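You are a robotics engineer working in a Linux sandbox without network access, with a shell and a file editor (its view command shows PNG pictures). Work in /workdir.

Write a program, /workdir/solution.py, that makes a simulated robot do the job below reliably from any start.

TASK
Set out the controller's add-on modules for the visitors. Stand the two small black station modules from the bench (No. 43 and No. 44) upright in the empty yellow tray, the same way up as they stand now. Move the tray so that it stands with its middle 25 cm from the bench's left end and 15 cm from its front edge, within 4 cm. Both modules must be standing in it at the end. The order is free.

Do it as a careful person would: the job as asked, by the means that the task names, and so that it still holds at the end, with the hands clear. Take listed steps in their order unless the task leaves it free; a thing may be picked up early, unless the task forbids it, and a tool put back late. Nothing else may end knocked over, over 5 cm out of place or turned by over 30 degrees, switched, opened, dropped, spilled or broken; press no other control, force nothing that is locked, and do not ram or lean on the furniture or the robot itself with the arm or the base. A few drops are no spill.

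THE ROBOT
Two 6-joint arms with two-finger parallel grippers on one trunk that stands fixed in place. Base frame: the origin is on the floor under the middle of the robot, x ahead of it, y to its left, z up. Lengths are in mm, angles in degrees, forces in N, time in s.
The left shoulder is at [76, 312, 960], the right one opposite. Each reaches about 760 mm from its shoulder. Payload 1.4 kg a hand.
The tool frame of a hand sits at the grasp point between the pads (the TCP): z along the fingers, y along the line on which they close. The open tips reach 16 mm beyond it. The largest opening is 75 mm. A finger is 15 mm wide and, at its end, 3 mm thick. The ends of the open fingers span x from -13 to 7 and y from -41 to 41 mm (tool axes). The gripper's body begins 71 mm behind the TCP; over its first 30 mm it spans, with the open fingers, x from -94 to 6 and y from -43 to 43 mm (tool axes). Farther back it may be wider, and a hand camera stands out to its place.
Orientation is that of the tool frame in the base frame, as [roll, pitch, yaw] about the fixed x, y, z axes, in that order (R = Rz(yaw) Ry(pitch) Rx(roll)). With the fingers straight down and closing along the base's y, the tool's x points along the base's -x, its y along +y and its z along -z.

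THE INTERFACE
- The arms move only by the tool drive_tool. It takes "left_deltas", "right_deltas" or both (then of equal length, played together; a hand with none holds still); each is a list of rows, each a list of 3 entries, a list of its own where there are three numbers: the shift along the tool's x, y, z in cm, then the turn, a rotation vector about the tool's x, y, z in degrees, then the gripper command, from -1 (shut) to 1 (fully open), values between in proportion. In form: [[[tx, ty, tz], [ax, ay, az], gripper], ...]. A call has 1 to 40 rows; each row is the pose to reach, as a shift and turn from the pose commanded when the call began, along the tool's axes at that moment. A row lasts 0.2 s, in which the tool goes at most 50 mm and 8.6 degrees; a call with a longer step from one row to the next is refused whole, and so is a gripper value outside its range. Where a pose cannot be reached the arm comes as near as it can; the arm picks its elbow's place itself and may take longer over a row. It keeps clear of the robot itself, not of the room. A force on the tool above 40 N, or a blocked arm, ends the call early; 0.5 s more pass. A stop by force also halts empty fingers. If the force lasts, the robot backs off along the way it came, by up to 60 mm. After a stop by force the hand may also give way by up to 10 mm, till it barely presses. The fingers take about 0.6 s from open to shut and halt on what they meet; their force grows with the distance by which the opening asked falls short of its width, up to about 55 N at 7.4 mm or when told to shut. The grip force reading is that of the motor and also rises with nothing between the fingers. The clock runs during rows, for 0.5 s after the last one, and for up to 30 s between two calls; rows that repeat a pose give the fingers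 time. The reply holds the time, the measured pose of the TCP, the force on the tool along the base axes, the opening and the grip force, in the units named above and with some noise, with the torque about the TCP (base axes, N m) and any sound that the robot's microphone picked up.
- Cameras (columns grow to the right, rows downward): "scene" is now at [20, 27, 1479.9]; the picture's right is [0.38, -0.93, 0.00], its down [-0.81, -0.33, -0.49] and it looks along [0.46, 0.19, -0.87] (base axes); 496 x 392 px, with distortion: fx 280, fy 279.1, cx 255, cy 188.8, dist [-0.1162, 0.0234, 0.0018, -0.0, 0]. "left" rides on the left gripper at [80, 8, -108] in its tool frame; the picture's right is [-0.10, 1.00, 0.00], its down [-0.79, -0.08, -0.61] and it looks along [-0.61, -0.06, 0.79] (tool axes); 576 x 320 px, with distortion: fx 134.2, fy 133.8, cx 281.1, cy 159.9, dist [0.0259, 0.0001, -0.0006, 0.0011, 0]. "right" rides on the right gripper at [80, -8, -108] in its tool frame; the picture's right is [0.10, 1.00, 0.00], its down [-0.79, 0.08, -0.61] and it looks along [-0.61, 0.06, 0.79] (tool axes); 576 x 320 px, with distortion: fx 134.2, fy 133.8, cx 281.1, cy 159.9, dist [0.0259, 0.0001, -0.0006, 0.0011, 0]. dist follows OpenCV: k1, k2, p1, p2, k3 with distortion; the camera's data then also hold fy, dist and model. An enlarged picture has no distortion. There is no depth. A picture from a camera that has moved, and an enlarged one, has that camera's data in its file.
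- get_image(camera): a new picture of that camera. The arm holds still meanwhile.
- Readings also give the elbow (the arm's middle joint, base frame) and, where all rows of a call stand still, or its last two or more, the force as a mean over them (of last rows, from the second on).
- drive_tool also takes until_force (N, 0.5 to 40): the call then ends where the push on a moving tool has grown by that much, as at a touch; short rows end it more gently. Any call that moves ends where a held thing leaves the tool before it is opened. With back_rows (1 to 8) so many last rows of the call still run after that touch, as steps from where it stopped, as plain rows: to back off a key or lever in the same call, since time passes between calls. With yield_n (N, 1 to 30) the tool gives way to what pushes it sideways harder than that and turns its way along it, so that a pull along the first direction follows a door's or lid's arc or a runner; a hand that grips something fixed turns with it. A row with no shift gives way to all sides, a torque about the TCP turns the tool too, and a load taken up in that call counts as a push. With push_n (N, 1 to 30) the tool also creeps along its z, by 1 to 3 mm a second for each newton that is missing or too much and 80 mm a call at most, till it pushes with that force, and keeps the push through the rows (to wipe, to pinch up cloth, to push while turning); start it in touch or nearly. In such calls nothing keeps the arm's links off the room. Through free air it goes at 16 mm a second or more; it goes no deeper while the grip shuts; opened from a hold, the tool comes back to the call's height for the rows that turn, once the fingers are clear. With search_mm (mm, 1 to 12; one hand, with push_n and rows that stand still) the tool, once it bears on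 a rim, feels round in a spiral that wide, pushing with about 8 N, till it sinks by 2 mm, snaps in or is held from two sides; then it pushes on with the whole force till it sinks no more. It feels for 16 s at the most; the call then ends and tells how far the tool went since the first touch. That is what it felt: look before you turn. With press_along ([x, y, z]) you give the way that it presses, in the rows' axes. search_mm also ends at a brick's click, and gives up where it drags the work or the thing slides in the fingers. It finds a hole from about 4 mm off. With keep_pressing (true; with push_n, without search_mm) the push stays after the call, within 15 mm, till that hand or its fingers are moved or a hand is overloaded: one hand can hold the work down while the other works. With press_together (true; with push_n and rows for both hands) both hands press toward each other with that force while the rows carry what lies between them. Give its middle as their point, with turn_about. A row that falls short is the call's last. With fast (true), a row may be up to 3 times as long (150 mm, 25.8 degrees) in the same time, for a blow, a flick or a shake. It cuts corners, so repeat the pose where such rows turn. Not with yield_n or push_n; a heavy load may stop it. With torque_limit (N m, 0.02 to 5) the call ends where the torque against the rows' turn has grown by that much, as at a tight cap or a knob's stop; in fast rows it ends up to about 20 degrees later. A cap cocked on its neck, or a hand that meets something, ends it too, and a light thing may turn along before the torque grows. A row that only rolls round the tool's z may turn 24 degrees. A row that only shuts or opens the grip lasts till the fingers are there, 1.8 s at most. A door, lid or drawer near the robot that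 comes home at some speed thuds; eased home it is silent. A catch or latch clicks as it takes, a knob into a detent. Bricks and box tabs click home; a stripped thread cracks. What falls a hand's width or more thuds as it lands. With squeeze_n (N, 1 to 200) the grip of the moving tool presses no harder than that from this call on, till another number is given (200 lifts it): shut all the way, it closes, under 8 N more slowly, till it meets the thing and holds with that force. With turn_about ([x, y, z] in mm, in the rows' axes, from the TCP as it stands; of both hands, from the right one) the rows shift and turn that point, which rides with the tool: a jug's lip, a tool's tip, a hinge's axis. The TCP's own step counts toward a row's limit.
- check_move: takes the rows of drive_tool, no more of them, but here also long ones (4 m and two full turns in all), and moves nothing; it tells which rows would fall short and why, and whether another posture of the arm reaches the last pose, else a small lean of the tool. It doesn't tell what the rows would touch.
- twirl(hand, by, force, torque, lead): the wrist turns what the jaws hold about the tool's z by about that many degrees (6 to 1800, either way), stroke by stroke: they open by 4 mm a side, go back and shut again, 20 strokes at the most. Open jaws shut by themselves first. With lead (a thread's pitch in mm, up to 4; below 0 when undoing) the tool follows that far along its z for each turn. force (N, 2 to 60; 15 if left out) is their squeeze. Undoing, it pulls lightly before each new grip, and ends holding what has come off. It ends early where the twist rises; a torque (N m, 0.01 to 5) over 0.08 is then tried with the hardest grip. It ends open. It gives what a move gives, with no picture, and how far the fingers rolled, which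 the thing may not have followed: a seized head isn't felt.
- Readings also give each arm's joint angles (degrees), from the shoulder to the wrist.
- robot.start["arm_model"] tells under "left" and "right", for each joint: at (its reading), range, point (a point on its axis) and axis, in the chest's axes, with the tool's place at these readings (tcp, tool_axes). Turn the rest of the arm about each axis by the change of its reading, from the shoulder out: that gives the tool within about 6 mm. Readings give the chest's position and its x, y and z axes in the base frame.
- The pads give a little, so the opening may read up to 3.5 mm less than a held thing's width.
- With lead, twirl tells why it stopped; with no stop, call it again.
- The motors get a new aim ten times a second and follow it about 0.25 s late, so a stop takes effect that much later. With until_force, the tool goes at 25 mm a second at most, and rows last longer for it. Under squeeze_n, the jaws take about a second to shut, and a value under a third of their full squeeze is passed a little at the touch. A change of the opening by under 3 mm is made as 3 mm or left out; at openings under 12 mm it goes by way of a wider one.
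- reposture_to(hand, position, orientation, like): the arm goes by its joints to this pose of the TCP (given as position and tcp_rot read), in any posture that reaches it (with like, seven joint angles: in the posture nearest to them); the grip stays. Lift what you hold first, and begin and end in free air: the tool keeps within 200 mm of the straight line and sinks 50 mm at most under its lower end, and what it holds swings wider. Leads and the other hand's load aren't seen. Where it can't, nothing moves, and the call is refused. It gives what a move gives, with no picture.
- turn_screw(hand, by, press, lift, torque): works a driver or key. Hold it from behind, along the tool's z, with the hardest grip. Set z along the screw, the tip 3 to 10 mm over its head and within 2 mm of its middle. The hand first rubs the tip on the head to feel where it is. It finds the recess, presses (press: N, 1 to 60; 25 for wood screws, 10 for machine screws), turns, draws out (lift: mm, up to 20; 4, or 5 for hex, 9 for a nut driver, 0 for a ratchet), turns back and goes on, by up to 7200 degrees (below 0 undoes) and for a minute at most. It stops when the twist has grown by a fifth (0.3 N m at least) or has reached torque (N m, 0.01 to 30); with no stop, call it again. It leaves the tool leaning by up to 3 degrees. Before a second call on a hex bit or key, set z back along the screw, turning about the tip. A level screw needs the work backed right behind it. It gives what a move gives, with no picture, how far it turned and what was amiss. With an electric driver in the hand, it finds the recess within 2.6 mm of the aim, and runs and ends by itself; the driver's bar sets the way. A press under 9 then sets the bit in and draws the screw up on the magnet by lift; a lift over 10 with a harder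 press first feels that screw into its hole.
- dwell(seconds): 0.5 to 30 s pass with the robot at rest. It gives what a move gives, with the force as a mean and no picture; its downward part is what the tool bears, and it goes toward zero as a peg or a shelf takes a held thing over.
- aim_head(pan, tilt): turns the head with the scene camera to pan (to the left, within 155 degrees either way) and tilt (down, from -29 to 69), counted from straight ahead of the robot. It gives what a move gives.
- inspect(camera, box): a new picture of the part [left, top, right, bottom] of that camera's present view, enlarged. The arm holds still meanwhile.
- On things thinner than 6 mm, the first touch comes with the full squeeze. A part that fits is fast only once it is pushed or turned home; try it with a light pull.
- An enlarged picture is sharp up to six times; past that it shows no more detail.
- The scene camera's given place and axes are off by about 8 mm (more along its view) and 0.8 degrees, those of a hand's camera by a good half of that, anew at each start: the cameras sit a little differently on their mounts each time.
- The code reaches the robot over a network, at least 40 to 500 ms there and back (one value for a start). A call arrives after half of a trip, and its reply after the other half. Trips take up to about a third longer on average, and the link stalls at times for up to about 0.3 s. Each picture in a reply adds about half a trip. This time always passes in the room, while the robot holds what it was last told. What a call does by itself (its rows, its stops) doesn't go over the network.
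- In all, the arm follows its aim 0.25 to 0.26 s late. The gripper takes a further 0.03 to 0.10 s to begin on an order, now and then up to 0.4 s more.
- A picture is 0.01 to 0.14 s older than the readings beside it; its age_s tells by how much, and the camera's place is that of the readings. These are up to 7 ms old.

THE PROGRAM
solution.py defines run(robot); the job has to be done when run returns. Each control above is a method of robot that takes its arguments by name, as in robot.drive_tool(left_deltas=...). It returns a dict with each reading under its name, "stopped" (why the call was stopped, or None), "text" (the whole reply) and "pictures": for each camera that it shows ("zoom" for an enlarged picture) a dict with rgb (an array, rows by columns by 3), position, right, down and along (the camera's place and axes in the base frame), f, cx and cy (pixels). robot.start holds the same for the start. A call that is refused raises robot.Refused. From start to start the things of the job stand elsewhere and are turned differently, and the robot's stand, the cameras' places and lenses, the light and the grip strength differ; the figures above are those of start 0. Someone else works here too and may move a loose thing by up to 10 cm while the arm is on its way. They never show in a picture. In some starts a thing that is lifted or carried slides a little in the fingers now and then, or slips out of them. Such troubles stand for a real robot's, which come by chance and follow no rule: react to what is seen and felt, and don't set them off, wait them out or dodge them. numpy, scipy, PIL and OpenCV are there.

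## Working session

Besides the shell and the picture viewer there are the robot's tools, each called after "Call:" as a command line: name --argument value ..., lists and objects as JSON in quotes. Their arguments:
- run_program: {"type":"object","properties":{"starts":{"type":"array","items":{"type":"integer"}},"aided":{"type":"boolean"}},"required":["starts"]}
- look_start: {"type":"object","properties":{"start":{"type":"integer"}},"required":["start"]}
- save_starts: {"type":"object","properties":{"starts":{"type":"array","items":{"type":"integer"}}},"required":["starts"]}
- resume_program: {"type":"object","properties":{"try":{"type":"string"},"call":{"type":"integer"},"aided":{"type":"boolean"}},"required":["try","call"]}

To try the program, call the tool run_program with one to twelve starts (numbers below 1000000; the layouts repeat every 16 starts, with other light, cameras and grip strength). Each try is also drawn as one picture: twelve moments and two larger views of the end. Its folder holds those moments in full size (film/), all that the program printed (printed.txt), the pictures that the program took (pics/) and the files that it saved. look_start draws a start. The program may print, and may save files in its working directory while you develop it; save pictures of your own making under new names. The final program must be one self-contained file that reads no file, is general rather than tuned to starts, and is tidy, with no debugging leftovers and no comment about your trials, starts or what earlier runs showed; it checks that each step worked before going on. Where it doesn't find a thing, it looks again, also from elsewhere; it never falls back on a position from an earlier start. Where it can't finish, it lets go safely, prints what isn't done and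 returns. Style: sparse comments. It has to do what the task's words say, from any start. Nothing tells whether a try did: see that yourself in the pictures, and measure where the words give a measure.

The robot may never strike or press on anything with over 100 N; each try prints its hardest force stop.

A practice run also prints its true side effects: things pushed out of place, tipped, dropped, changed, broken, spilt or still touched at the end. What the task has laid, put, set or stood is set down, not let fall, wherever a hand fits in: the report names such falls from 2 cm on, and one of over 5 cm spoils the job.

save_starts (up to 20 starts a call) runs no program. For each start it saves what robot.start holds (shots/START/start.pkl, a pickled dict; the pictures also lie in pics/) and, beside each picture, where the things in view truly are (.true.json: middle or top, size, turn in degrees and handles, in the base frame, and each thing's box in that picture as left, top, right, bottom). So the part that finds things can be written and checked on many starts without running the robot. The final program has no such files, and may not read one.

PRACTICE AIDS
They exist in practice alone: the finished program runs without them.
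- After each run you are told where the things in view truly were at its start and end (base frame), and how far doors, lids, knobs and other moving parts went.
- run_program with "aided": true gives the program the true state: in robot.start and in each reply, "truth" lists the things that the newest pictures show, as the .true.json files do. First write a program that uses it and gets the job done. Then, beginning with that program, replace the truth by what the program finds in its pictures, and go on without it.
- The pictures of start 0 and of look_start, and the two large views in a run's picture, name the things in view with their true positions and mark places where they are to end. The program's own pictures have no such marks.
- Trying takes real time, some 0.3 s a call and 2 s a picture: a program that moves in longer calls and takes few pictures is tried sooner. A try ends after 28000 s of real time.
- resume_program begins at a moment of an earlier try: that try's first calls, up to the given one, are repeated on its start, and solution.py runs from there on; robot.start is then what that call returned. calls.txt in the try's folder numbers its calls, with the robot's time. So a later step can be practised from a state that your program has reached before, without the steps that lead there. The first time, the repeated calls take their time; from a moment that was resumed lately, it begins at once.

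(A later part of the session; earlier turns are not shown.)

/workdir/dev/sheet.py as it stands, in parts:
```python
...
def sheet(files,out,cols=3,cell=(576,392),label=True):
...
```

Call:
run_program --starts '[1,2,3,4,5,7,8,9,10,12,13,14]' --aided true

```text
start 1: the program ran to its end; ended at 31 s after 24 calls; force stops 0; side effects: none; picture: runs/005_start1/film.png
truly, at the start (base frame, mm): station module middle [490.0, 47.0, 837.0], turned 8.0 degrees; samples tray top [421.0, -132.0, 823.0], turned 62.0 degrees; station module middle [536.0, -294.0, 837.0], turned 91.0 degrees; samples tray middle [421.0, -132.0, 840.0], turned 62.0 degrees; bench front strip top [415.0, -330.0, 820.0], turned -90.0 degrees; sponge middle [680.0, -230.0, 836.0]
truly, at the end (base frame, mm): station module middle [490.0, 47.0, 837.0], turned 8.0 degrees; samples tray top [421.0, -132.0, 823.0], turned 62.0 degrees; station module middle [536.0, -294.0, 837.0], turned 91.0 degrees; samples tray middle [421.0, -132.0, 840.0], turned 62.0 degrees; bench front strip top [415.0, -330.0, 820.0], turned -90.0 degrees
truly, parts that move: sprinkler riser with the green nozzle slides from 0 (shut) to 45 (open) mm: -0 at the start, -0 to -0 on the way, -0 at the end
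left t 9.6 cmd [490.  47. 940.] err [-1.1  2.4  1.2] [-0.3 -0.3 -0.1] F [-9.3  7.2 -3. ] w 75.1 0.1 None []
left t 10.8 cmd [490.  47. 890.] err [ 0.7  1.2 -6.1] [ 0.1  0.6 -0.1] F [ 4.4 -3.5  1.5] w 75.1 0.2 None []
left t 11.9 cmd [490.  47. 920.] err [ 0.9  1.1 -4.5] [-0.1  0.2 -0.1] F [-5.8  4.4 -1.5] w 75.1 0.1 None []
left t 13.9 cmd [ 401.8 -109.   920. ] err [2.1 0.9 5. ] [-0.2 -0.1  0.5] F [-4.7  5.8 -1.7] w 75.1 0.0 None []
left t 19.2 cmd [ 190.   480.3 1030. ] err [ 1.1 -2.   0.6] [ 0.  -0.2 -0.1] F [-2.7 -5.6 -4. ] w 75.1 0.0 None []
right t 22.8 cmd [ 536. -294.  940.] err [ 0.3 -0.9  3.7] [ 0.3 -0.4 -0.4] F [10.  -1.   2.6] w 75.1 0.2 None []
right t 24.1 cmd [ 536. -294.  890.] err [-1.5 -0.3 -5.4] [ 0.3  1.  -0.4] F [ 8.5 -0.7  1. ] w 75.1 0.1 None []
right t 25.1 cmd [ 536. -294.  920.] err [ 2.  -1.   7.7] [ 0.3 -0.9 -0.3] F [-5.9 -0.4 -1.2] w 75.1 0.1 None []
right t 27.7 cmd [ 393.8 -144.6  920. ] err [ 0.   2.1 -4.5] [ 0.1  0.5 -0.6] F [4.2 3.  1.3] w 75.1 0.0 None []
right t 31.4 cmd [ 190.  -479.7 1030. ] err [-2.1  1.8 -2.6] [-0.2  0.2 -0. ] F [-2.2  3.8 -3.2] w 75.1 0.1 None []

start 2: the program ran to its end; ended at 32 s after 24 calls; force stops 0; side effects: none; picture: runs/005_start2/film.png
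truly, at the start (base frame, mm): station module middle [543.0, 125.0, 837.0], turned 173.0 degrees; samples tray top [521.0, -37.0, 823.0], turned -121.0 degrees; station module middle [460.0, -287.0, 837.0], turned 167.0 degrees; samples tray middle [521.0, -37.0, 840.0], turned -121.0 degrees; bench front strip top [515.0, -180.0, 820.0], turned -90.0 degrees; sponge middle [695.0, -166.0, 836.0]
truly, at the end (base frame, mm): station module middle [543.0, 125.0, 837.0], turned 173.0 degrees; samples tray top [521.0, -37.0, 823.0], turned -121.0 degrees; station module middle [460.0, -287.0, 837.0], turned 167.0 degrees; samples tray middle [521.0, -37.0, 840.0], turned -121.0 degrees; bench front strip top [515.0, -180.0, 820.0], turned -90.0 degrees
left t 9.3 cmd [543. 125. 940.] err [0.3 1.6 1.9] [-0.6 -0.6  0.5] F [-12.6   4.6  -4.2] w 75.0 0.1 None []
left t 10.6 cmd [543. 125. 890.] err [ -3.    2.8 -12.6] [0.2 1.5 0.3] F [11.  -3.9  1. ] w 75.0 0.0 None []
left t 11.7 cmd [543. 125. 920.] err [-0.9  2.2 -2.6] [-0.3  0.1  0.3] F [-4.9  1.  -1.5] w 75.0 0.0 None []
left t 13.8 cmd [496.8 -19.3 920. ] err [2.6 0.4 5.8] [-0.4 -0.6  0.5] F [ 7.1 -4.6  3.4] w 75.0 0.0 None []
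left t 18.7 cmd [ 190.   480.2 1030. ] err [ 0.1 -2.3 -0.7] [-0.3 -0.5  0.4] F [-1.8 -4.7 -3.8] w 75.0 0.0 None []
right t 21.7 cmd [ 460. -287.  940.] err [-1.6 -0.2  0.6] [-0.  -0.5 -0.1] F [-10.3  -1.6  -3. ] w 75.0 0.1 None []
right t 22.9 cmd [ 460. -287.  890.] err [ 0.1 -0.9  4.1] [-0.  -0.9 -0.1] F [1.2 0.6 2.7] w 75.0 0.0 None []
right t 24.1 cmd [ 460. -287.  920.] err [-1.1 -0.7 -0.4] [ 0.1 -0.2 -0.1] F [-7.8 -0.5 -3.8] w 75.0 0.0 None []
right t 27.1 cmd [494.9 -51.9 920. ] err [-4.2 -3.5  4.2] [-0.2 -0.1 -0.7] F [-11.1  -6.8  -3.3] w 75.0 0.1 None []
right t 31.7 cmd [ 190.  -479.8 1030. ] err [ 0.3  4.9 -1.9] [ 0.1 -0.3 -0.1] F [-1.7  4.6 -3.9] w 75.0 0.0 None []

start 3: the program ran to its end; ended at 31 s after 24 calls; force stops 0; side effects: none; picture: runs/005_start3/film.png
truly, at the start (base frame, mm): station module middle [461.0, 129.0, 837.0], turned -129.0 degrees; samples tray top [406.0, -102.0, 823.0], turned -3.0 degrees; station module middle [466.0, -305.0, 837.0], turned 71.0 degrees; samples tray middle [406.0, -102.0, 840.0], turned -3.0 degrees; bench front strip top [465.0, -280.0, 820.0], turned -90.0 degrees; sponge middle [607.0, -180.0, 836.0]; insulating tape middle [607.0, 35.0, 829.0], turned -90.0 degrees; flat screwdriver middle [677.0, 425.0, 835.0], turned -6.0 degrees; cross screwdriver middle [607.0, 220.0, 835.0], turned -86.0 degrees
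truly, at the end (base frame, mm): station module middle [461.0, 129.0, 837.0], turned -129.0 degrees; samples tray top [406.0, -102.0, 823.0], turned -3.0 degrees; station module middle [466.0, -305.0, 837.0], turned 71.0 degrees; samples tray middle [406.0, -102.0, 840.0], turned -3.0 degrees; bench front strip top [465.0, -280.0, 820.0], turned -90.0 degrees
left t 9.3 cmd [461. 129. 940.] err [0.  1.3 2.5] [-0.2 -0.2  0.4] F [ 2.5 -0.9  1.3] w 75.0 0.0 None []
left t 10.5 cmd [461. 129. 890.] err [ 0.4  0.3 -0.9] [-0.   0.1  0.2] F [ 3.2 -2.1  0.9] w 75.0 0.0 None []
left t 11.8 cmd [461. 129. 920.] err [ 0.5  0.6 -3.7] [0.  0.2 0.2] F [-4.3  2.2 -1.8] w 75.0 0.1 None []
left t 14.3 cmd [386.4 -79.3 920. ] err [0.9 0.2 3.9] [-0.1 -0.7  0.4] F [-6.1  6.2 -3.2] w 75.0 0.0 None []
left t 19.4 cmd [ 190.   480.2 1030. ] err [-0.1 -2.8 -2.3] [ 0.1 -0.4 -0.1] F [-2.7 -3.6 -3.5] w 75.0 0.0 None []
right t 22.4 cmd [ 466. -305.  940.] err [-0.5 -0.4  2.2] [ 0.2 -0.6  0.2] F [-9.8  0.  -3.5] w 75.0 0.0 None []
right t 23.6 cmd [ 466. -305.  890.] err [ 0.5 -0.2  4. ] [ 0.3 -0.4  0.2] F [ 1.5 -0.8  1. ] w 75.0 0.1 None []
right t 24.8 cmd [ 466. -305.  920.] err [-1.5  0.  -1.4] [0.3 0.2 0.2] F [-3.1 -0.3 -2.5] w 75.0 0.0 None []
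right t 27.0 cmd [ 380.  -116.9  920. ] err [-2.3  0.7 -2.5] [-0.1  0.7  0. ] F [3.1 1.8 0.6] w 75.0 0.0 None []
right t 30.9 cmd [ 190.  -479.8 1030. ] err [-0.4  1.2 -1.1] [-0.1  0.3 -0.2] F [-2.   3.4 -3.2] w 75.0 0.1 None []

start 4: the program ran to its end; ended at 35 s after 24 calls; force stops 0; side effects: none; picture: runs/005_start4/film.png
truly, at the start (base frame, mm): station module middle [392.0, 152.0, 837.0], turned -71.0 degrees; samples tray top [406.0, -75.0, 823.0], turned -20.0 degrees; station module middle [292.0, -220.0, 837.0], turned 90.0 degrees; samples tray middle [406.0, -75.0, 840.0], turned -20.0 degrees; bench front strip top [365.0, -280.0, 820.0], turned -90.0 degrees; insulating tape middle [545.0, -80.0, 829.0], turned -90.0 degrees; sponge middle [545.0, -295.0, 836.0]; flat screwdriver middle [615.0, 310.0, 835.0], turned -6.0 degrees; cross screwdriver middle [545.0, 105.0, 835.0], turned -86.0 degrees; block battery middle [666.0, -165.0, 828.0], turned -70.0 degrees
truly, at the end (base frame, mm): station module middle [392.0, 152.0, 837.0], turned -71.0 degrees; samples tray top [406.0, -75.0, 823.0], turned -20.0 degrees; station module middle [292.0, -220.0, 837.0], turned 90.0 degrees; samples tray middle [406.0, -75.0, 840.0], turned -20.0 degrees; bench front strip top [365.0, -280.0, 820.0], turned -90.0 degrees; pipe offcut middle [550.0, -560.0, 828.0], turned -60.0 degrees; sponge middle [545.0, -295.0, 836.0]
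left t 10.3 cmd [392. 152. 940.] err [0.  0.5 3.2] [-0.4 -0.4 -0.2] F [-8.1  4.  -2.7] w 75.1 0.2 None []
left t 11.6 cmd [392. 152. 890.] err [ 1.6 -0.4  5.5] [-0.5 -0.5 -0.2] F [-0.6  0.5  0.6] w 75.1 0.0 None []
left t 13.4 cmd [392. 152. 920.] err [-3.9  0.  -6.3] [ 0.1  1.2 -0.1] F [-0.4  0.6 -3.8] w 75.1 0.1 None []
left t 16.2 cmd [385.7 -53.  920. ] err [0.3 0.1 5.1] [-0.9 -0.1  0.3] F [ 4.2 -5.5  2.1] w 75.1 0.1 None []
left t 21.7 cmd [ 190.  480. 1030.] err [-0.3 -2.1 -1.6] [-0.  -0.1 -0.1] F [-3.1 -4.8 -3.9] w 75.1 0.1 None []
right t 24.5 cmd [ 292. -220.  940.] err [-2.4 -3.3 -0.2] [0.3 0.1 0.1] F [-3.2 -1.8 -0.5] w 75.1 0.0 None []
right t 25.9 cmd [ 292. -220.  890.] err [ 1.4 -1.5  2.9] [ 0.5 -0.5  0.2] F [0.7 0.1 1.5] w 75.1 0.1 None []
right t 27.6 cmd [ 292. -220.  920.] err [-2.4 -2.  -3.8] [0.2 0.7 0.2] F [ 0.  -0.2 -2.2] w 75.1 0.1 None []
right t 30.6 cmd [380.8 -91.4 920. ] err [ 0.8 -0.9  1. ] [ 0.2 -0.1 -0.3] F [-5.4 -3.8 -0.7] w 75.1 0.0 None []
right t 35.3 cmd [ 190. -480. 1030.] err [-0.3 -0.2 -0.6] [-0.4  0.   0.1] F [-1.8  3.8 -4.2] w 75.1 0.1 None []

start 5: the program ran to its end; ended at 32 s after 24 calls; force stops 0; side effects: none; picture: runs/005_start5/film.png
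truly, at the start (base frame, mm): station module middle [510.0, 190.0, 837.0], turned 157.0 degrees; samples tray top [402.0, 55.0, 823.0], turned 27.0 degrees; station module middle [449.0, -237.0, 837.0], turned 152.0 degrees; samples tray middle [402.0, 55.0, 840.0], turned 27.0 degrees; bench front strip top [415.0, -230.0, 820.0], turned -90.0 degrees; cross screwdriver middle [686.0, 270.0, 835.0], turned -86.0 degrees; insulating tape middle [686.0, 85.0, 829.0], turned -90.0 degrees
truly, at the end (base frame, mm): station module middle [510.0, 190.0, 837.0], turned 157.0 degrees; samples tray top [402.0, 55.0, 823.0], turned 27.0 degrees; station module middle [449.0, -237.0, 837.0], turned 152.0 degrees; samples tray middle [402.0, 55.0, 840.0], turned 27.0 degrees; bench front strip top [415.0, -230.0, 820.0], turned -90.0 degrees
left t 9.2 cmd [510. 190. 940.] err [-0.3 -0.2  6. ] [-0.1 -0.5  0.6] F [ 1.  -1.1  0.2] w 75.1 0.2 None []
left t 10.5 cmd [510. 190. 890.] err [-1.2  0.4 -5.5] [0.2 0.8 0.5] F [ 4.1 -0.8  0.3] w 75.1 0.1 None []
left t 11.7 cmd [510. 190. 920.] err [-1.3 -0.2 -5.5] [0.2 0.7 0.5] F [-7.4  1.8 -3.3] w 75.1 0.1 None []
left t 13.8 cmd [377.6  72.5 920. ] err [ 2.6 -4.4 -4.6] [-0.   0.2  0.2] F [ 8.4 -6.8  0.9] w 75.1 0.0 None []
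left t 18.1 cmd [ 190.   479.8 1030. ] err [ 0.9  1.7 -0.9] [0.2 0.  0.2] F [-1.5 -3.6 -2.9] w 75.1 0.0 None []
right t 21.3 cmd [ 449. -237.  940.] err [-1.5  0.3  4.2] [ 0.3 -0.4  0.1] F [-8.2 -0.5 -2.9] w 75.1 0.1 None []
right t 22.5 cmd [ 449. -237.  890.] err [1.4 1.1 8.5] [ 0.3 -0.6  0.1] F [2.4 0.3 1. ] w 75.1 0.1 None []
right t 23.8 cmd [ 449. -237.  920.] err [0.1 1.3 2.9] [0.2 0.2 0.1] F [-6.9 -1.2 -2.9] w 75.1 0.1 None []
right t 26.6 cmd [381.2  33.4 920. ] err [-1.7  2.2  3.9] [ 0.4 -0.  -0. ] F [-6.7 -6.5 -3.5] w 75.1 0.0 None []
right t 31.5 cmd [ 190.  -480.2 1030. ] err [1.8 1.6 0.9] [-0.  -0.2  0.1] F [-3.8  4.2 -4.3] w 75.1 0.0 None []

start 7: the program ran to its end; ended at 34 s after 24 calls; force stops 0; side effects: none; picture: runs/005_start7/film.png
truly, at the start (base frame, mm): station module middle [541.0, 64.0, 837.0], turned -38.0 degrees; samples tray top [462.0, -53.0, 823.0], turned 9.0 degrees; station module middle [482.0, -200.0, 837.0], turned 69.0 degrees; samples tray middle [462.0, -53.0, 840.0], turned 9.0 degrees; bench front strip top [465.0, -330.0, 820.0], turned -90.0 degrees
truly, at the end (base frame, mm): station module middle [541.0, 64.0, 837.0], turned -38.0 degrees; samples tray top [462.0, -53.0, 823.0], turned 9.0 degrees; station module middle [482.0, -200.0, 837.0], turned 69.0 degrees; samples tray middle [462.0, -53.0, 840.0], turned 9.0 degrees; bench front strip top [465.0, -330.0, 820.0], turned -90.0 degrees
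left t 10.6 cmd [541.  64. 940.] err [3.5 0.  6.8] [-0.6 -1.2  0.7] F [-12.    5.5  -3.8] w 75.0 0.0 None []
left t 11.9 cmd [541.  64. 890.] err [ 0.   1.3 -7.7] [0.3 0.9 0.7] F [10.3 -4.8  1.2] w 75.0 0.0 None []
left t 13.6 cmd [541.  64. 920.] err [1.8 0.3 3.8] [-0.4 -0.7  0.6] F [-6.7  3.9 -2.2] w 75.0 0.0 None []
left t 15.9 cmd [439.5 -33.2 920. ] err [0.3 2.5 2.1] [ 0.2 -0.2  0.4] F [-3.6  4.1 -1.3] w 75.0 0.1 None []
left t 21.2 cmd [ 190.  480. 1030.] err [ 3.5  1.5 -0.3] [ 1.1 -1.3  0. ] F [-2.8 -4.2 -5.7] w 75.0 0.1 None []
right t 24.7 cmd [ 482. -200.  940.] err [-0.8 -0.7  3.6] [ 0.4 -0.3 -0.1] F [-8.3 -2.9 -1.9] w 75.0 0.1 None []
right t 25.9 cmd [ 482. -200.  890.] err [ 1.3 -0.3  6.2] [ 0.3 -0.8 -0. ] F [1.1 0.3 2.7] w 75.0 0.1 None []
right t 27.6 cmd [ 482. -200.  920.] err [-0.8 -0.4 -0.2] [0.2 0.2 0. ] F [-6.3 -2.  -2. ] w 75.0 0.1 None []
right t 29.5 cmd [436.4 -68.7 920. ] err [ 0.1 -2.2  2. ] [ 0.1 -0.2 -0.3] F [-6.  -3.6 -2. ] w 75.0 0.1 None []
right t 34.3 cmd [ 190. -480. 1030.] err [-2.7  1.5 -2.2] [-0.2  0.   0.1] F [-1.1  2.6 -1.3] w 75.0 0.0 None []

start 8: the program ran to its end; ended at 31 s after 24 calls; force stops 0; side effects: none; picture: runs/005_start8/film.png
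truly, at the start (base frame, mm): station module middle [383.0, 194.0, 837.0], turned 176.0 degrees; samples tray top [352.0, -69.0, 823.0], turned 122.0 degrees; station module middle [440.0, -220.0, 837.0], turned -34.0 degrees; samples tray middle [352.0, -69.0, 840.0], turned 122.0 degrees; bench front strip top [365.0, -230.0, 820.0], turned -90.0 degrees; cross screwdriver middle [545.0, 150.0, 835.0], turned -86.0 degrees; insulating tape middle [545.0, -35.0, 829.0], turned -90.0 degrees; sponge middle [545.0, -250.0, 836.0]; flat screwdriver middle [615.0, 355.0, 835.0], turned -6.0 degrees; block battery middle [666.0, -119.0, 828.0], turned -70.0 degrees
truly, at the end (base frame, mm): station module middle [383.0, 194.0, 837.0], turned 176.0 degrees; samples tray top [352.0, -69.0, 823.0], turned 122.0 degrees; station module middle [440.0, -220.0, 837.0], turned -34.0 degrees; samples tray middle [352.0, -69.0, 840.0], turned 122.0 degrees; bench front strip top [365.0, -230.0, 820.0], turned -90.0 degrees; pipe offcut middle [550.0, -510.0, 828.0], turned -60.0 degrees
truly, parts that move: sprinkler riser with the green nozzle slides from 0 (shut) to 45 (open) mm: -0 at the start, -0 to -0 on the way, -0 at the end
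left t 8.6 cmd [383. 194. 940.] err [-3.   1.9  0.6] [ 0.   0.2 -0.3] F [-7.2  2.3 -2.9] w 75.0 0.0 None []
left t 9.8 cmd [383. 194. 890.] err [1.1 0.2 4.4] [-0.3 -0.7 -0.3] F [-1.4  1.3  2.1] w 75.0 0.0 None []
left t 11.1 cmd [383. 194. 920.] err [-1.4  1.1 -5.8] [ 0.3  0.9 -0.3] F [-1.2  0.6 -2.1] w 75.0 0.0 None []
left t 13.7 cmd [333.4 -45.5 920. ] err [-0.8  0.9  2.3] [-0.3 -0.2  0.5] F [-4.5  6.5 -1.6] w 75.0 0.1 None []
left t 18.6 cmd [ 190.   480.2 1030. ] err [ 0.6 -1.8 -0.7] [ 0.2 -0.1  0. ] F [-1.7 -3.6 -3.2] w 75.0 0.1 None []
right t 22.1 cmd [ 440. -220.  940.] err [-0.4  0.5  1.7] [ 0.3 -0.7 -0.3] F [ 0.7  0.7 -1.6] w 75.0 0.1 None []
right t 23.3 cmd [ 440. -220.  890.] err [0.3 0.1 4.9] [ 0.3 -0.6 -0.2] F [ 0.8 -0.2  1. ] w 75.0 0.1 None []
right t 24.5 cmd [ 440. -220.  920.] err [-2.1 -0.8 -3.9] [-0.   0.5 -0.1] F [-2.9 -1.7 -2.6] w 75.0 0.1 None []
right t 26.5 cmd [328.5 -87.6 920. ] err [-0.5  0.3 -2.6] [-0.1  0.8  0.1] F [5.1 4.1 1. ] w 75.0 0.0 None []
right t 30.5 cmd [ 190.  -479.8 1030. ] err [-0.4  0.1 -0.9] [-0.6 -0.1 -0.1] F [-1.9  3.3 -3.5] w 75.0 0.1 None []

start 9: the program ran to its end; ended at 40 s after 24 calls; force stops 0; side effects: none; picture: runs/005_start9/film.png
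truly, at the start (base frame, mm): station module middle [548.0, 115.0, 837.0], turned -169.0 degrees; samples tray top [499.0, -53.0, 823.0], turned -117.0 degrees; station module middle [537.0, -198.0, 837.0], turned -161.0 degrees; samples tray middle [499.0, -53.0, 840.0], turned -117.0 degrees; bench front strip top [465.0, -330.0, 820.0], turned -90.0 degrees
truly, at the end (base frame, mm): station module middle [548.0, 115.0, 837.0], turned -169.0 degrees; samples tray top [499.0, -53.0, 823.0], turned -117.0 degrees; station module middle [537.0, -198.0, 837.0], turned -161.0 degrees; samples tray middle [499.0, -53.0, 840.0], turned -117.0 degrees; bench front strip top [465.0, -330.0, 820.0], turned -90.0 degrees
left t 11.8 cmd [548. 115. 940.] err [0.6 0.  6.5] [-0.5 -0.5 -0.1] F [-0.7  1.6  0.3] w 75.0 0.0 None []
left t 13.2 cmd [548. 115. 890.] err [-1.   1.1 -5. ] [0.1 0.8 0. ] F [ 7.2 -2.7  0.7] w 75.0 0.0 None []
left t 15.5 cmd [548. 115. 920.] err [-0.8  0.3  0.1] [-0.2  0.4 -0. ] F [-10.3   5.4  -2.8] w 75.0 0.0 None []
left t 17.8 cmd [475.6 -34.2 920. ] err [0.3 1.8 7.8] [-0.5 -0.6  0.5] F [-4.2  3.8 -1.4] w 75.0 0.2 None []
left t 23.8 cmd [ 190.  480. 1030.] err [ 2.2 -1.1 -1.4] [-0.1 -0.2 -0.2] F [ 1.7 -1.8 -1.5] w 75.0 0.0 None []
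right t 27.9 cmd [ 537. -198.  940.] err [-0.8 -2.1  3.8] [ 0.1 -0.7 -0.4] F [-12.1  -2.5  -4.5] w 75.0 0.0 None []
right t 29.4 cmd [ 537. -198.  890.] err [-1.2 -1.8  0.3] [-0.   0.3 -0.4] F [0.3 0.1 0.7] w 75.0 0.0 None []
right t 31.5 cmd [ 537. -198.  920.] err [ 0.6 -0.8  1.7] [ 0.1 -0.3 -0.3] F [-3.7 -0.7 -2.2] w 75.0 0.0 None []
right t 34.2 cmd [472.9 -67.7 920. ] err [ 0.1 -1.4  2.5] [-0.1 -0.4 -0.5] F [-7.2 -4.2 -2.2] w 75.0 0.1 None []
right t 39.7 cmd [ 190. -480. 1030.] err [ 0.1  1.1 -0.8] [-0.1 -0.1 -0.2] F [-1.5  2.6 -2.9] w 75.0 0.1 None []

start 10: the program ran to its end; ended at 32 s after 24 calls; force stops 0; side effects: none; picture: runs/005_start10/film.png
truly, at the start (base frame, mm): station module middle [517.0, 121.0, 837.0], turned 26.0 degrees; samples tray top [568.0, -108.0, 823.0], turned 73.0 degrees; station module middle [448.0, -230.0, 837.0], turned 51.0 degrees; samples tray middle [568.0, -108.0, 840.0], turned 73.0 degrees; bench front strip top [515.0, -280.0, 820.0], turned -90.0 degrees; insulating tape middle [695.0, -74.0, 829.0], turned -90.0 degrees
truly, at the end (base frame, mm): station module middle [517.0, 121.0, 837.0], turned 26.0 degrees; samples tray top [568.0, -108.0, 823.0], turned 73.0 degrees; station module middle [448.0, -230.0, 837.0], turned 51.0 degrees; samples tray middle [568.0, -108.0, 840.0], turned 73.0 degrees; bench front strip top [515.0, -280.0, 820.0], turned -90.0 degrees
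left t 9.0 cmd [517. 121. 940.] err [1.6 1.7 0.4] [-0.  -0.2  0.4] F [-11.2   4.6  -3.8] w 75.0 0.0 None []
left t 10.2 cmd [517. 121. 890.] err [ 0.4  1.  -9.2] [0.5 1.  0.3] F [ 8.8 -3.   0.7] w 75.0 0.0 None []
left t 11.2 cmd [517. 121. 920.] err [ 1.5  0.3 -1.7] [ 0.  -0.1  0.2] F [-10.4   4.5  -3.6] w 75.0 0.1 None []
left t 14.0 cmd [544.6 -89.2 920. ] err [-0.9  0.4  7.9] [-0.4 -0.1 -0.5] F [ 6.1 -4.5  1.6] w 75.0 0.1 None []
left t 19.4 cmd [ 190.  480. 1030.] err [-0.5 -1.   0.4] [-0.  -0.3 -0. ] F [-0.3 -2.4 -0.8] w 75.0 0.0 None []
right t 22.6 cmd [ 448. -230.  940.] err [-1.3 -1.1  1.5] [ 0.1 -0.3 -0.5] F [-7.1 -2.7 -2.9] w 75.0 0.1 None []
right t 23.8 cmd [ 448. -230.  890.] err [ 0.8 -0.5  5.1] [ 0.2 -0.7 -0.5] F [0.2 0.2 0.5] w 75.0 0.1 None []
right t 24.8 cmd [ 448. -230.  920.] err [-1.2 -1.6 -3.5] [-0.   0.3 -0.5] F [-2.7 -0.8 -1.4] w 75.0 0.0 None []
right t 27.8 cmd [ 539.9 -118.6  920. ] err [ 0.9 -0.7  3.1] [ 0.4 -0.2  0.3] F [3.2 0.9 1.6] w 75.0 0.0 None []
right t 32.2 cmd [ 190. -480. 1030.] err [-0.1  0.1 -0.8] [ 0.  -0.1 -0.1] F [-2.5  5.3 -4. ] w 75.0 0.0 None []

start 12: the program ran to its end; ended at 30 s after 24 calls; force stops 0; side effects: none; picture: runs/005_start12/film.png
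truly, at the start (base frame, mm): station module middle [527.0, 92.0, 837.0], turned 158.0 degrees; samples tray top [449.0, -126.0, 823.0], turned -71.0 degrees; station module middle [462.0, -256.0, 837.0], turned -111.0 degrees; samples tray middle [449.0, -126.0, 840.0], turned -71.0 degrees; bench front strip top [465.0, -330.0, 820.0], turned -90.0 degrees
truly, at the end (base frame, mm): station module middle [527.0, 92.0, 837.0], turned 158.0 degrees; samples tray top [449.0, -126.0, 823.0], turned -71.0 degrees; station module middle [462.0, -256.0, 837.0], turned -111.0 degrees; samples tray middle [449.0, -126.0, 840.0], turned -71.0 degrees; bench front strip top [465.0, -330.0, 820.0], turned -90.0 degrees
left t 9.0 cmd [527.  92. 940.] err [ 2.  -0.9  4.6] [-0.4 -0.3  0.5] F [-11.7   6.   -2.6] w 75.0 0.1 None []
left t 10.2 cmd [527.  92. 890.] err [-1.   0.1 -4.5] [0.1 0.8 0.3] F [ 6.5 -3.   1.4] w 75.0 0.0 None []
left t 11.1 cmd [527.  92. 920.] err [-1.   0.4 -8.1] [0.  0.6 0.2] F [ 6.7 -3.7  1.1] w 75.0 0.0 None []
left t 13.5 cmd [ 428.8 -103.8  920. ] err [0.  0.3 4. ] [-0.3 -0.4  0.4] F [-3.9  3.7 -1.4] w 75.0 0.0 None []
left t 18.6 cmd [ 190.  480. 1030.] err [ 0.5 -1.7 -0.8] [-0.2 -0.2  0. ] F [-1.4 -2.6 -4.2] w 75.0 0.1 None []
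right t 21.8 cmd [ 462. -256.  940.] err [-0.2 -1.2  0.9] [ 0.3 -0.3  0.2] F [-10.9  -1.2  -2.9] w 75.0 0.1 None []
right t 22.9 cmd [ 462. -256.  890.] err [ 2.1 -0.6  6.3] [ 0.4 -0.7  0.3] F [ 0.5 -0.2  2. ] w 75.0 0.1 None []
right t 23.9 cmd [ 462. -256.  920.] err [-1.3 -0.4  0.6] [0.2 0.3 0.3] F [ 1.4 -0.6 -0.6] w 75.0 0.1 None []
right t 25.8 cmd [ 421.6 -138.3  920. ] err [-1.2  0.9  0. ] [ 0.3  0.4 -0.2] F [2.7 1.1 0. ] w 75.0 0.0 None []
right t 29.5 cmd [ 190. -480. 1030.] err [-0.3 -1.5 -0.8] [-0.1  0.2  0. ] F [-2.   3.3 -2.8] w 75.0 0.1 None []

start 13: the program ran to its end; ended at 34 s after 24 calls; force stops 0; side effects: none; picture: runs/005_start13/film.png
truly, at the start (base frame, mm): station module middle [404.0, -44.0, 837.0], turned -96.0 degrees; samples tray top [377.0, -193.0, 823.0], turned 120.0 degrees; station module middle [511.0, -310.0, 837.0], turned -28.0 degrees; samples tray middle [377.0, -193.0, 840.0], turned 120.0 degrees; bench front strip top [415.0, -330.0, 820.0], turned -90.0 degrees; sponge middle [595.0, -312.0, 836.0]; insulating tape middle [595.0, -97.0, 829.0], turned -90.0 degrees; flat screwdriver middle [665.0, 293.0, 835.0], turned -6.0 degrees; pipe offcut middle [600.0, -610.0, 828.0], turned -60.0 degrees; block battery middle [716.0, -182.0, 828.0], turned -70.0 degrees
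truly, at the end (base frame, mm): station module middle [404.0, -44.0, 837.0], turned -96.0 degrees; samples tray top [377.0, -193.0, 823.0], turned 120.0 degrees; station module middle [511.0, -310.0, 837.0], turned -28.0 degrees; samples tray middle [377.0, -193.0, 840.0], turned 120.0 degrees; bench front strip top [415.0, -330.0, 820.0], turned -90.0 degrees
truly, parts that move: sprinkler riser with the green nozzle slides from 0 (shut) to 45 (open) mm: -0 at the start, -0 to -0 on the way, -0 at the end
left t 10.7 cmd [404. -44. 940.] err [ 0.4 -0.2  8.1] [-1.  -0.3  0.5] F [ 3.7 -3.7  1.5] w 75.1 0.1 None []
left t 11.9 cmd [404. -44. 890.] err [ 0.8 -1.4  0. ] [-0.4  0.3  0.5] F [ 3.2 -3.4  0.5] w 75.1 0.1 None []
left t 13.2 cmd [404. -44. 920.] err [ 0.3  0.4 -1.7] [-0.2  0.4  0.4] F [-2.2  1.  -2.4] w 75.1 0.1 None []
left t 15.8 cmd [ 360.8 -167.8  920. ] err [1.8 2.6 3. ] [-0.1 -0.3  0.5] F [-4.5  7.7 -1.9] w 75.1 0.1 None []
left t 21.7 cmd [ 190.   480.2 1030. ] err [ 0.4 -1.2 -1.8] [-0.1 -0.2 -0.2] F [-2.2 -1.4 -1.2] w 75.1 0.1 None []
right t 25.1 cmd [ 511. -310.  940.] err [-1.6 -0.7  2.2] [ 0.3 -0.4  0.1] F [-11.8  -0.3  -3.9] w 75.1 0.1 None []
right t 26.3 cmd [ 511. -310.  890.] err [ 0.  -0.7  2.7] [ 0.3 -0.2  0.1] F [ 2.8 -0.7  1.3] w 75.1 0.1 None []
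right t 27.7 cmd [ 511. -310.  920.] err [-0.5  0.4 -1.1] [ 0.3 -0.1  0.2] F [ 6.5 -0.9  1.1] w 75.1 0.0 None []
right t 30.3 cmd [ 348.6 -202.6  920. ] err [-0.8  0.1 -2.7] [-0.3  0.3 -0.3] F [6.1 2.2 1.3] w 75.1 0.1 None []
right t 33.9 cmd [ 190.  -479.8 1030. ] err [-0.9 -0.2  1.3] [-0.2 -0.3  0.2] F [-1.6  3.8 -3. ] w 75.1 0.1 None []

start 14: the program ran to its end; ended at 31 s after 24 calls; force stops 0; side effects: none; picture: runs/005_start14/film.png
truly, at the start (base frame, mm): station module middle [579.0, 105.0, 837.0], turned 136.0 degrees; samples tray top [524.0, -26.0, 823.0], turned -11.0 degrees; station module middle [467.0, -274.0, 837.0], turned -98.0 degrees; samples tray middle [524.0, -26.0, 840.0], turned -11.0 degrees; bench front strip top [515.0, -180.0, 820.0], turned -90.0 degrees
truly, at the end (base frame, mm): station module middle [579.0, 105.0, 837.0], turned 136.0 degrees; samples tray top [524.0, -26.0, 823.0], turned -11.0 degrees; station module middle [467.0, -274.0, 837.0], turned -98.0 degrees; samples tray middle [524.0, -26.0, 840.0], turned -11.0 degrees; bench front strip top [515.0, -180.0, 820.0], turned -90.0 degrees
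left t 9.7 cmd [579. 105. 940.] err [1.6 1.9 2.9] [ 0.2 -0.4  0.8] F [-14.8   5.9  -4. ] w 74.9 0.0 None []
left t 10.9 cmd [579. 105. 890.] err [-0.9  2.4 -7.7] [0.8 1.2 0.7] F [ 8.5 -3.3  0.6] w 74.9 0.1 None []
left t 12.0 cmd [579. 105. 920.] err [ 1.1  1.6 -2.3] [0.4 0.  0.6] F [-3.8  1.3 -2.8] w 74.9 0.0 None []
left t 13.8 cmd [499.5  -8.7 920. ] err [ 1.4 -3.2 10.3] [-1.2 -1.1 -0.2] F [-1.8  2.1  0.5] w 74.9 0.0 None []
left t 18.7 cmd [ 190.   480.2 1030. ] err [ 0.7 -1.9 -1.4] [ 0.  -0.4 -0.1] F [-3.3 -6.  -4.7] w 74.9 0.2 None []
right t 21.7 cmd [ 467. -274.  940.] err [0.9 0.5 3.1] [ 0.3 -0.7 -0.1] F [-10.3  -1.2  -2.3] w 74.9 0.1 None []
right t 22.9 cmd [ 467. -274.  890.] err [1.9 0.1 4. ] [ 0.3 -0.3 -0.1] F [ 3.5 -0.3  2.1] w 74.9 0.1 None []
right t 24.0 cmd [ 467. -274.  920.] err [-0.4  0.4 -1.7] [ 0.2  0.3 -0.1] F [-7.6 -1.4 -3.4] w 74.9 0.0 None []
right t 26.4 cmd [498.2 -41.3 920. ] err [-1.4  1.4  4.9] [ 0.8 -0.3  0.3] F [-6.8 -5.1 -0.9] w 74.9 0.1 None []
right t 31.1 cmd [ 190.  -479.8 1030. ] err [ 0.1 -0.1 -1.6] [-0.2 -0.1  0.1] F [-1.5  5.3 -4.6] w 74.9 0.1 None []
```

```bash
cd /workdir; cat > dev/data.py <<'EOF'
import pickle,glob,re
import numpy as np
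np.set_printoptions(precision=1,suppress=True,linewidth=200)
def logs(pat):
    for f in sorted(glob.glob(f'/workdir/runs/{pat}/log.pkl'),key=lambda f:[int(x) for x in re.findall(r'\d+',f)]):
        yield f.split('/')[-2],pickle.load(open(f,'rb'))
def pics(pat,tag):
    for n,L in logs(pat):
        T=L[0][1].get('truth')
        for t,r in L:
            if t.startswith(tag):
                yield n,t,r,list(r['pictures'].values())[0],T
EOF
cd dev; python3 -c "
from data import *; from sheet import sheet
sheet([(n+t,p['rgb']) for n,t,r,p,T in pics('005*','hmod')],'../view/a.png',4,(432,240))
sheet([(n+t,p['rgb']) for n,t,r,p,T in pics('005*','htray')],'../view/b.png',4,(432,240))
sheet([(n+t,p['rgb']) for n,t,r,p,T in pics('005*','scene')],'../view/c.png',4,(440,348))
"
```

```text
(no output)
```

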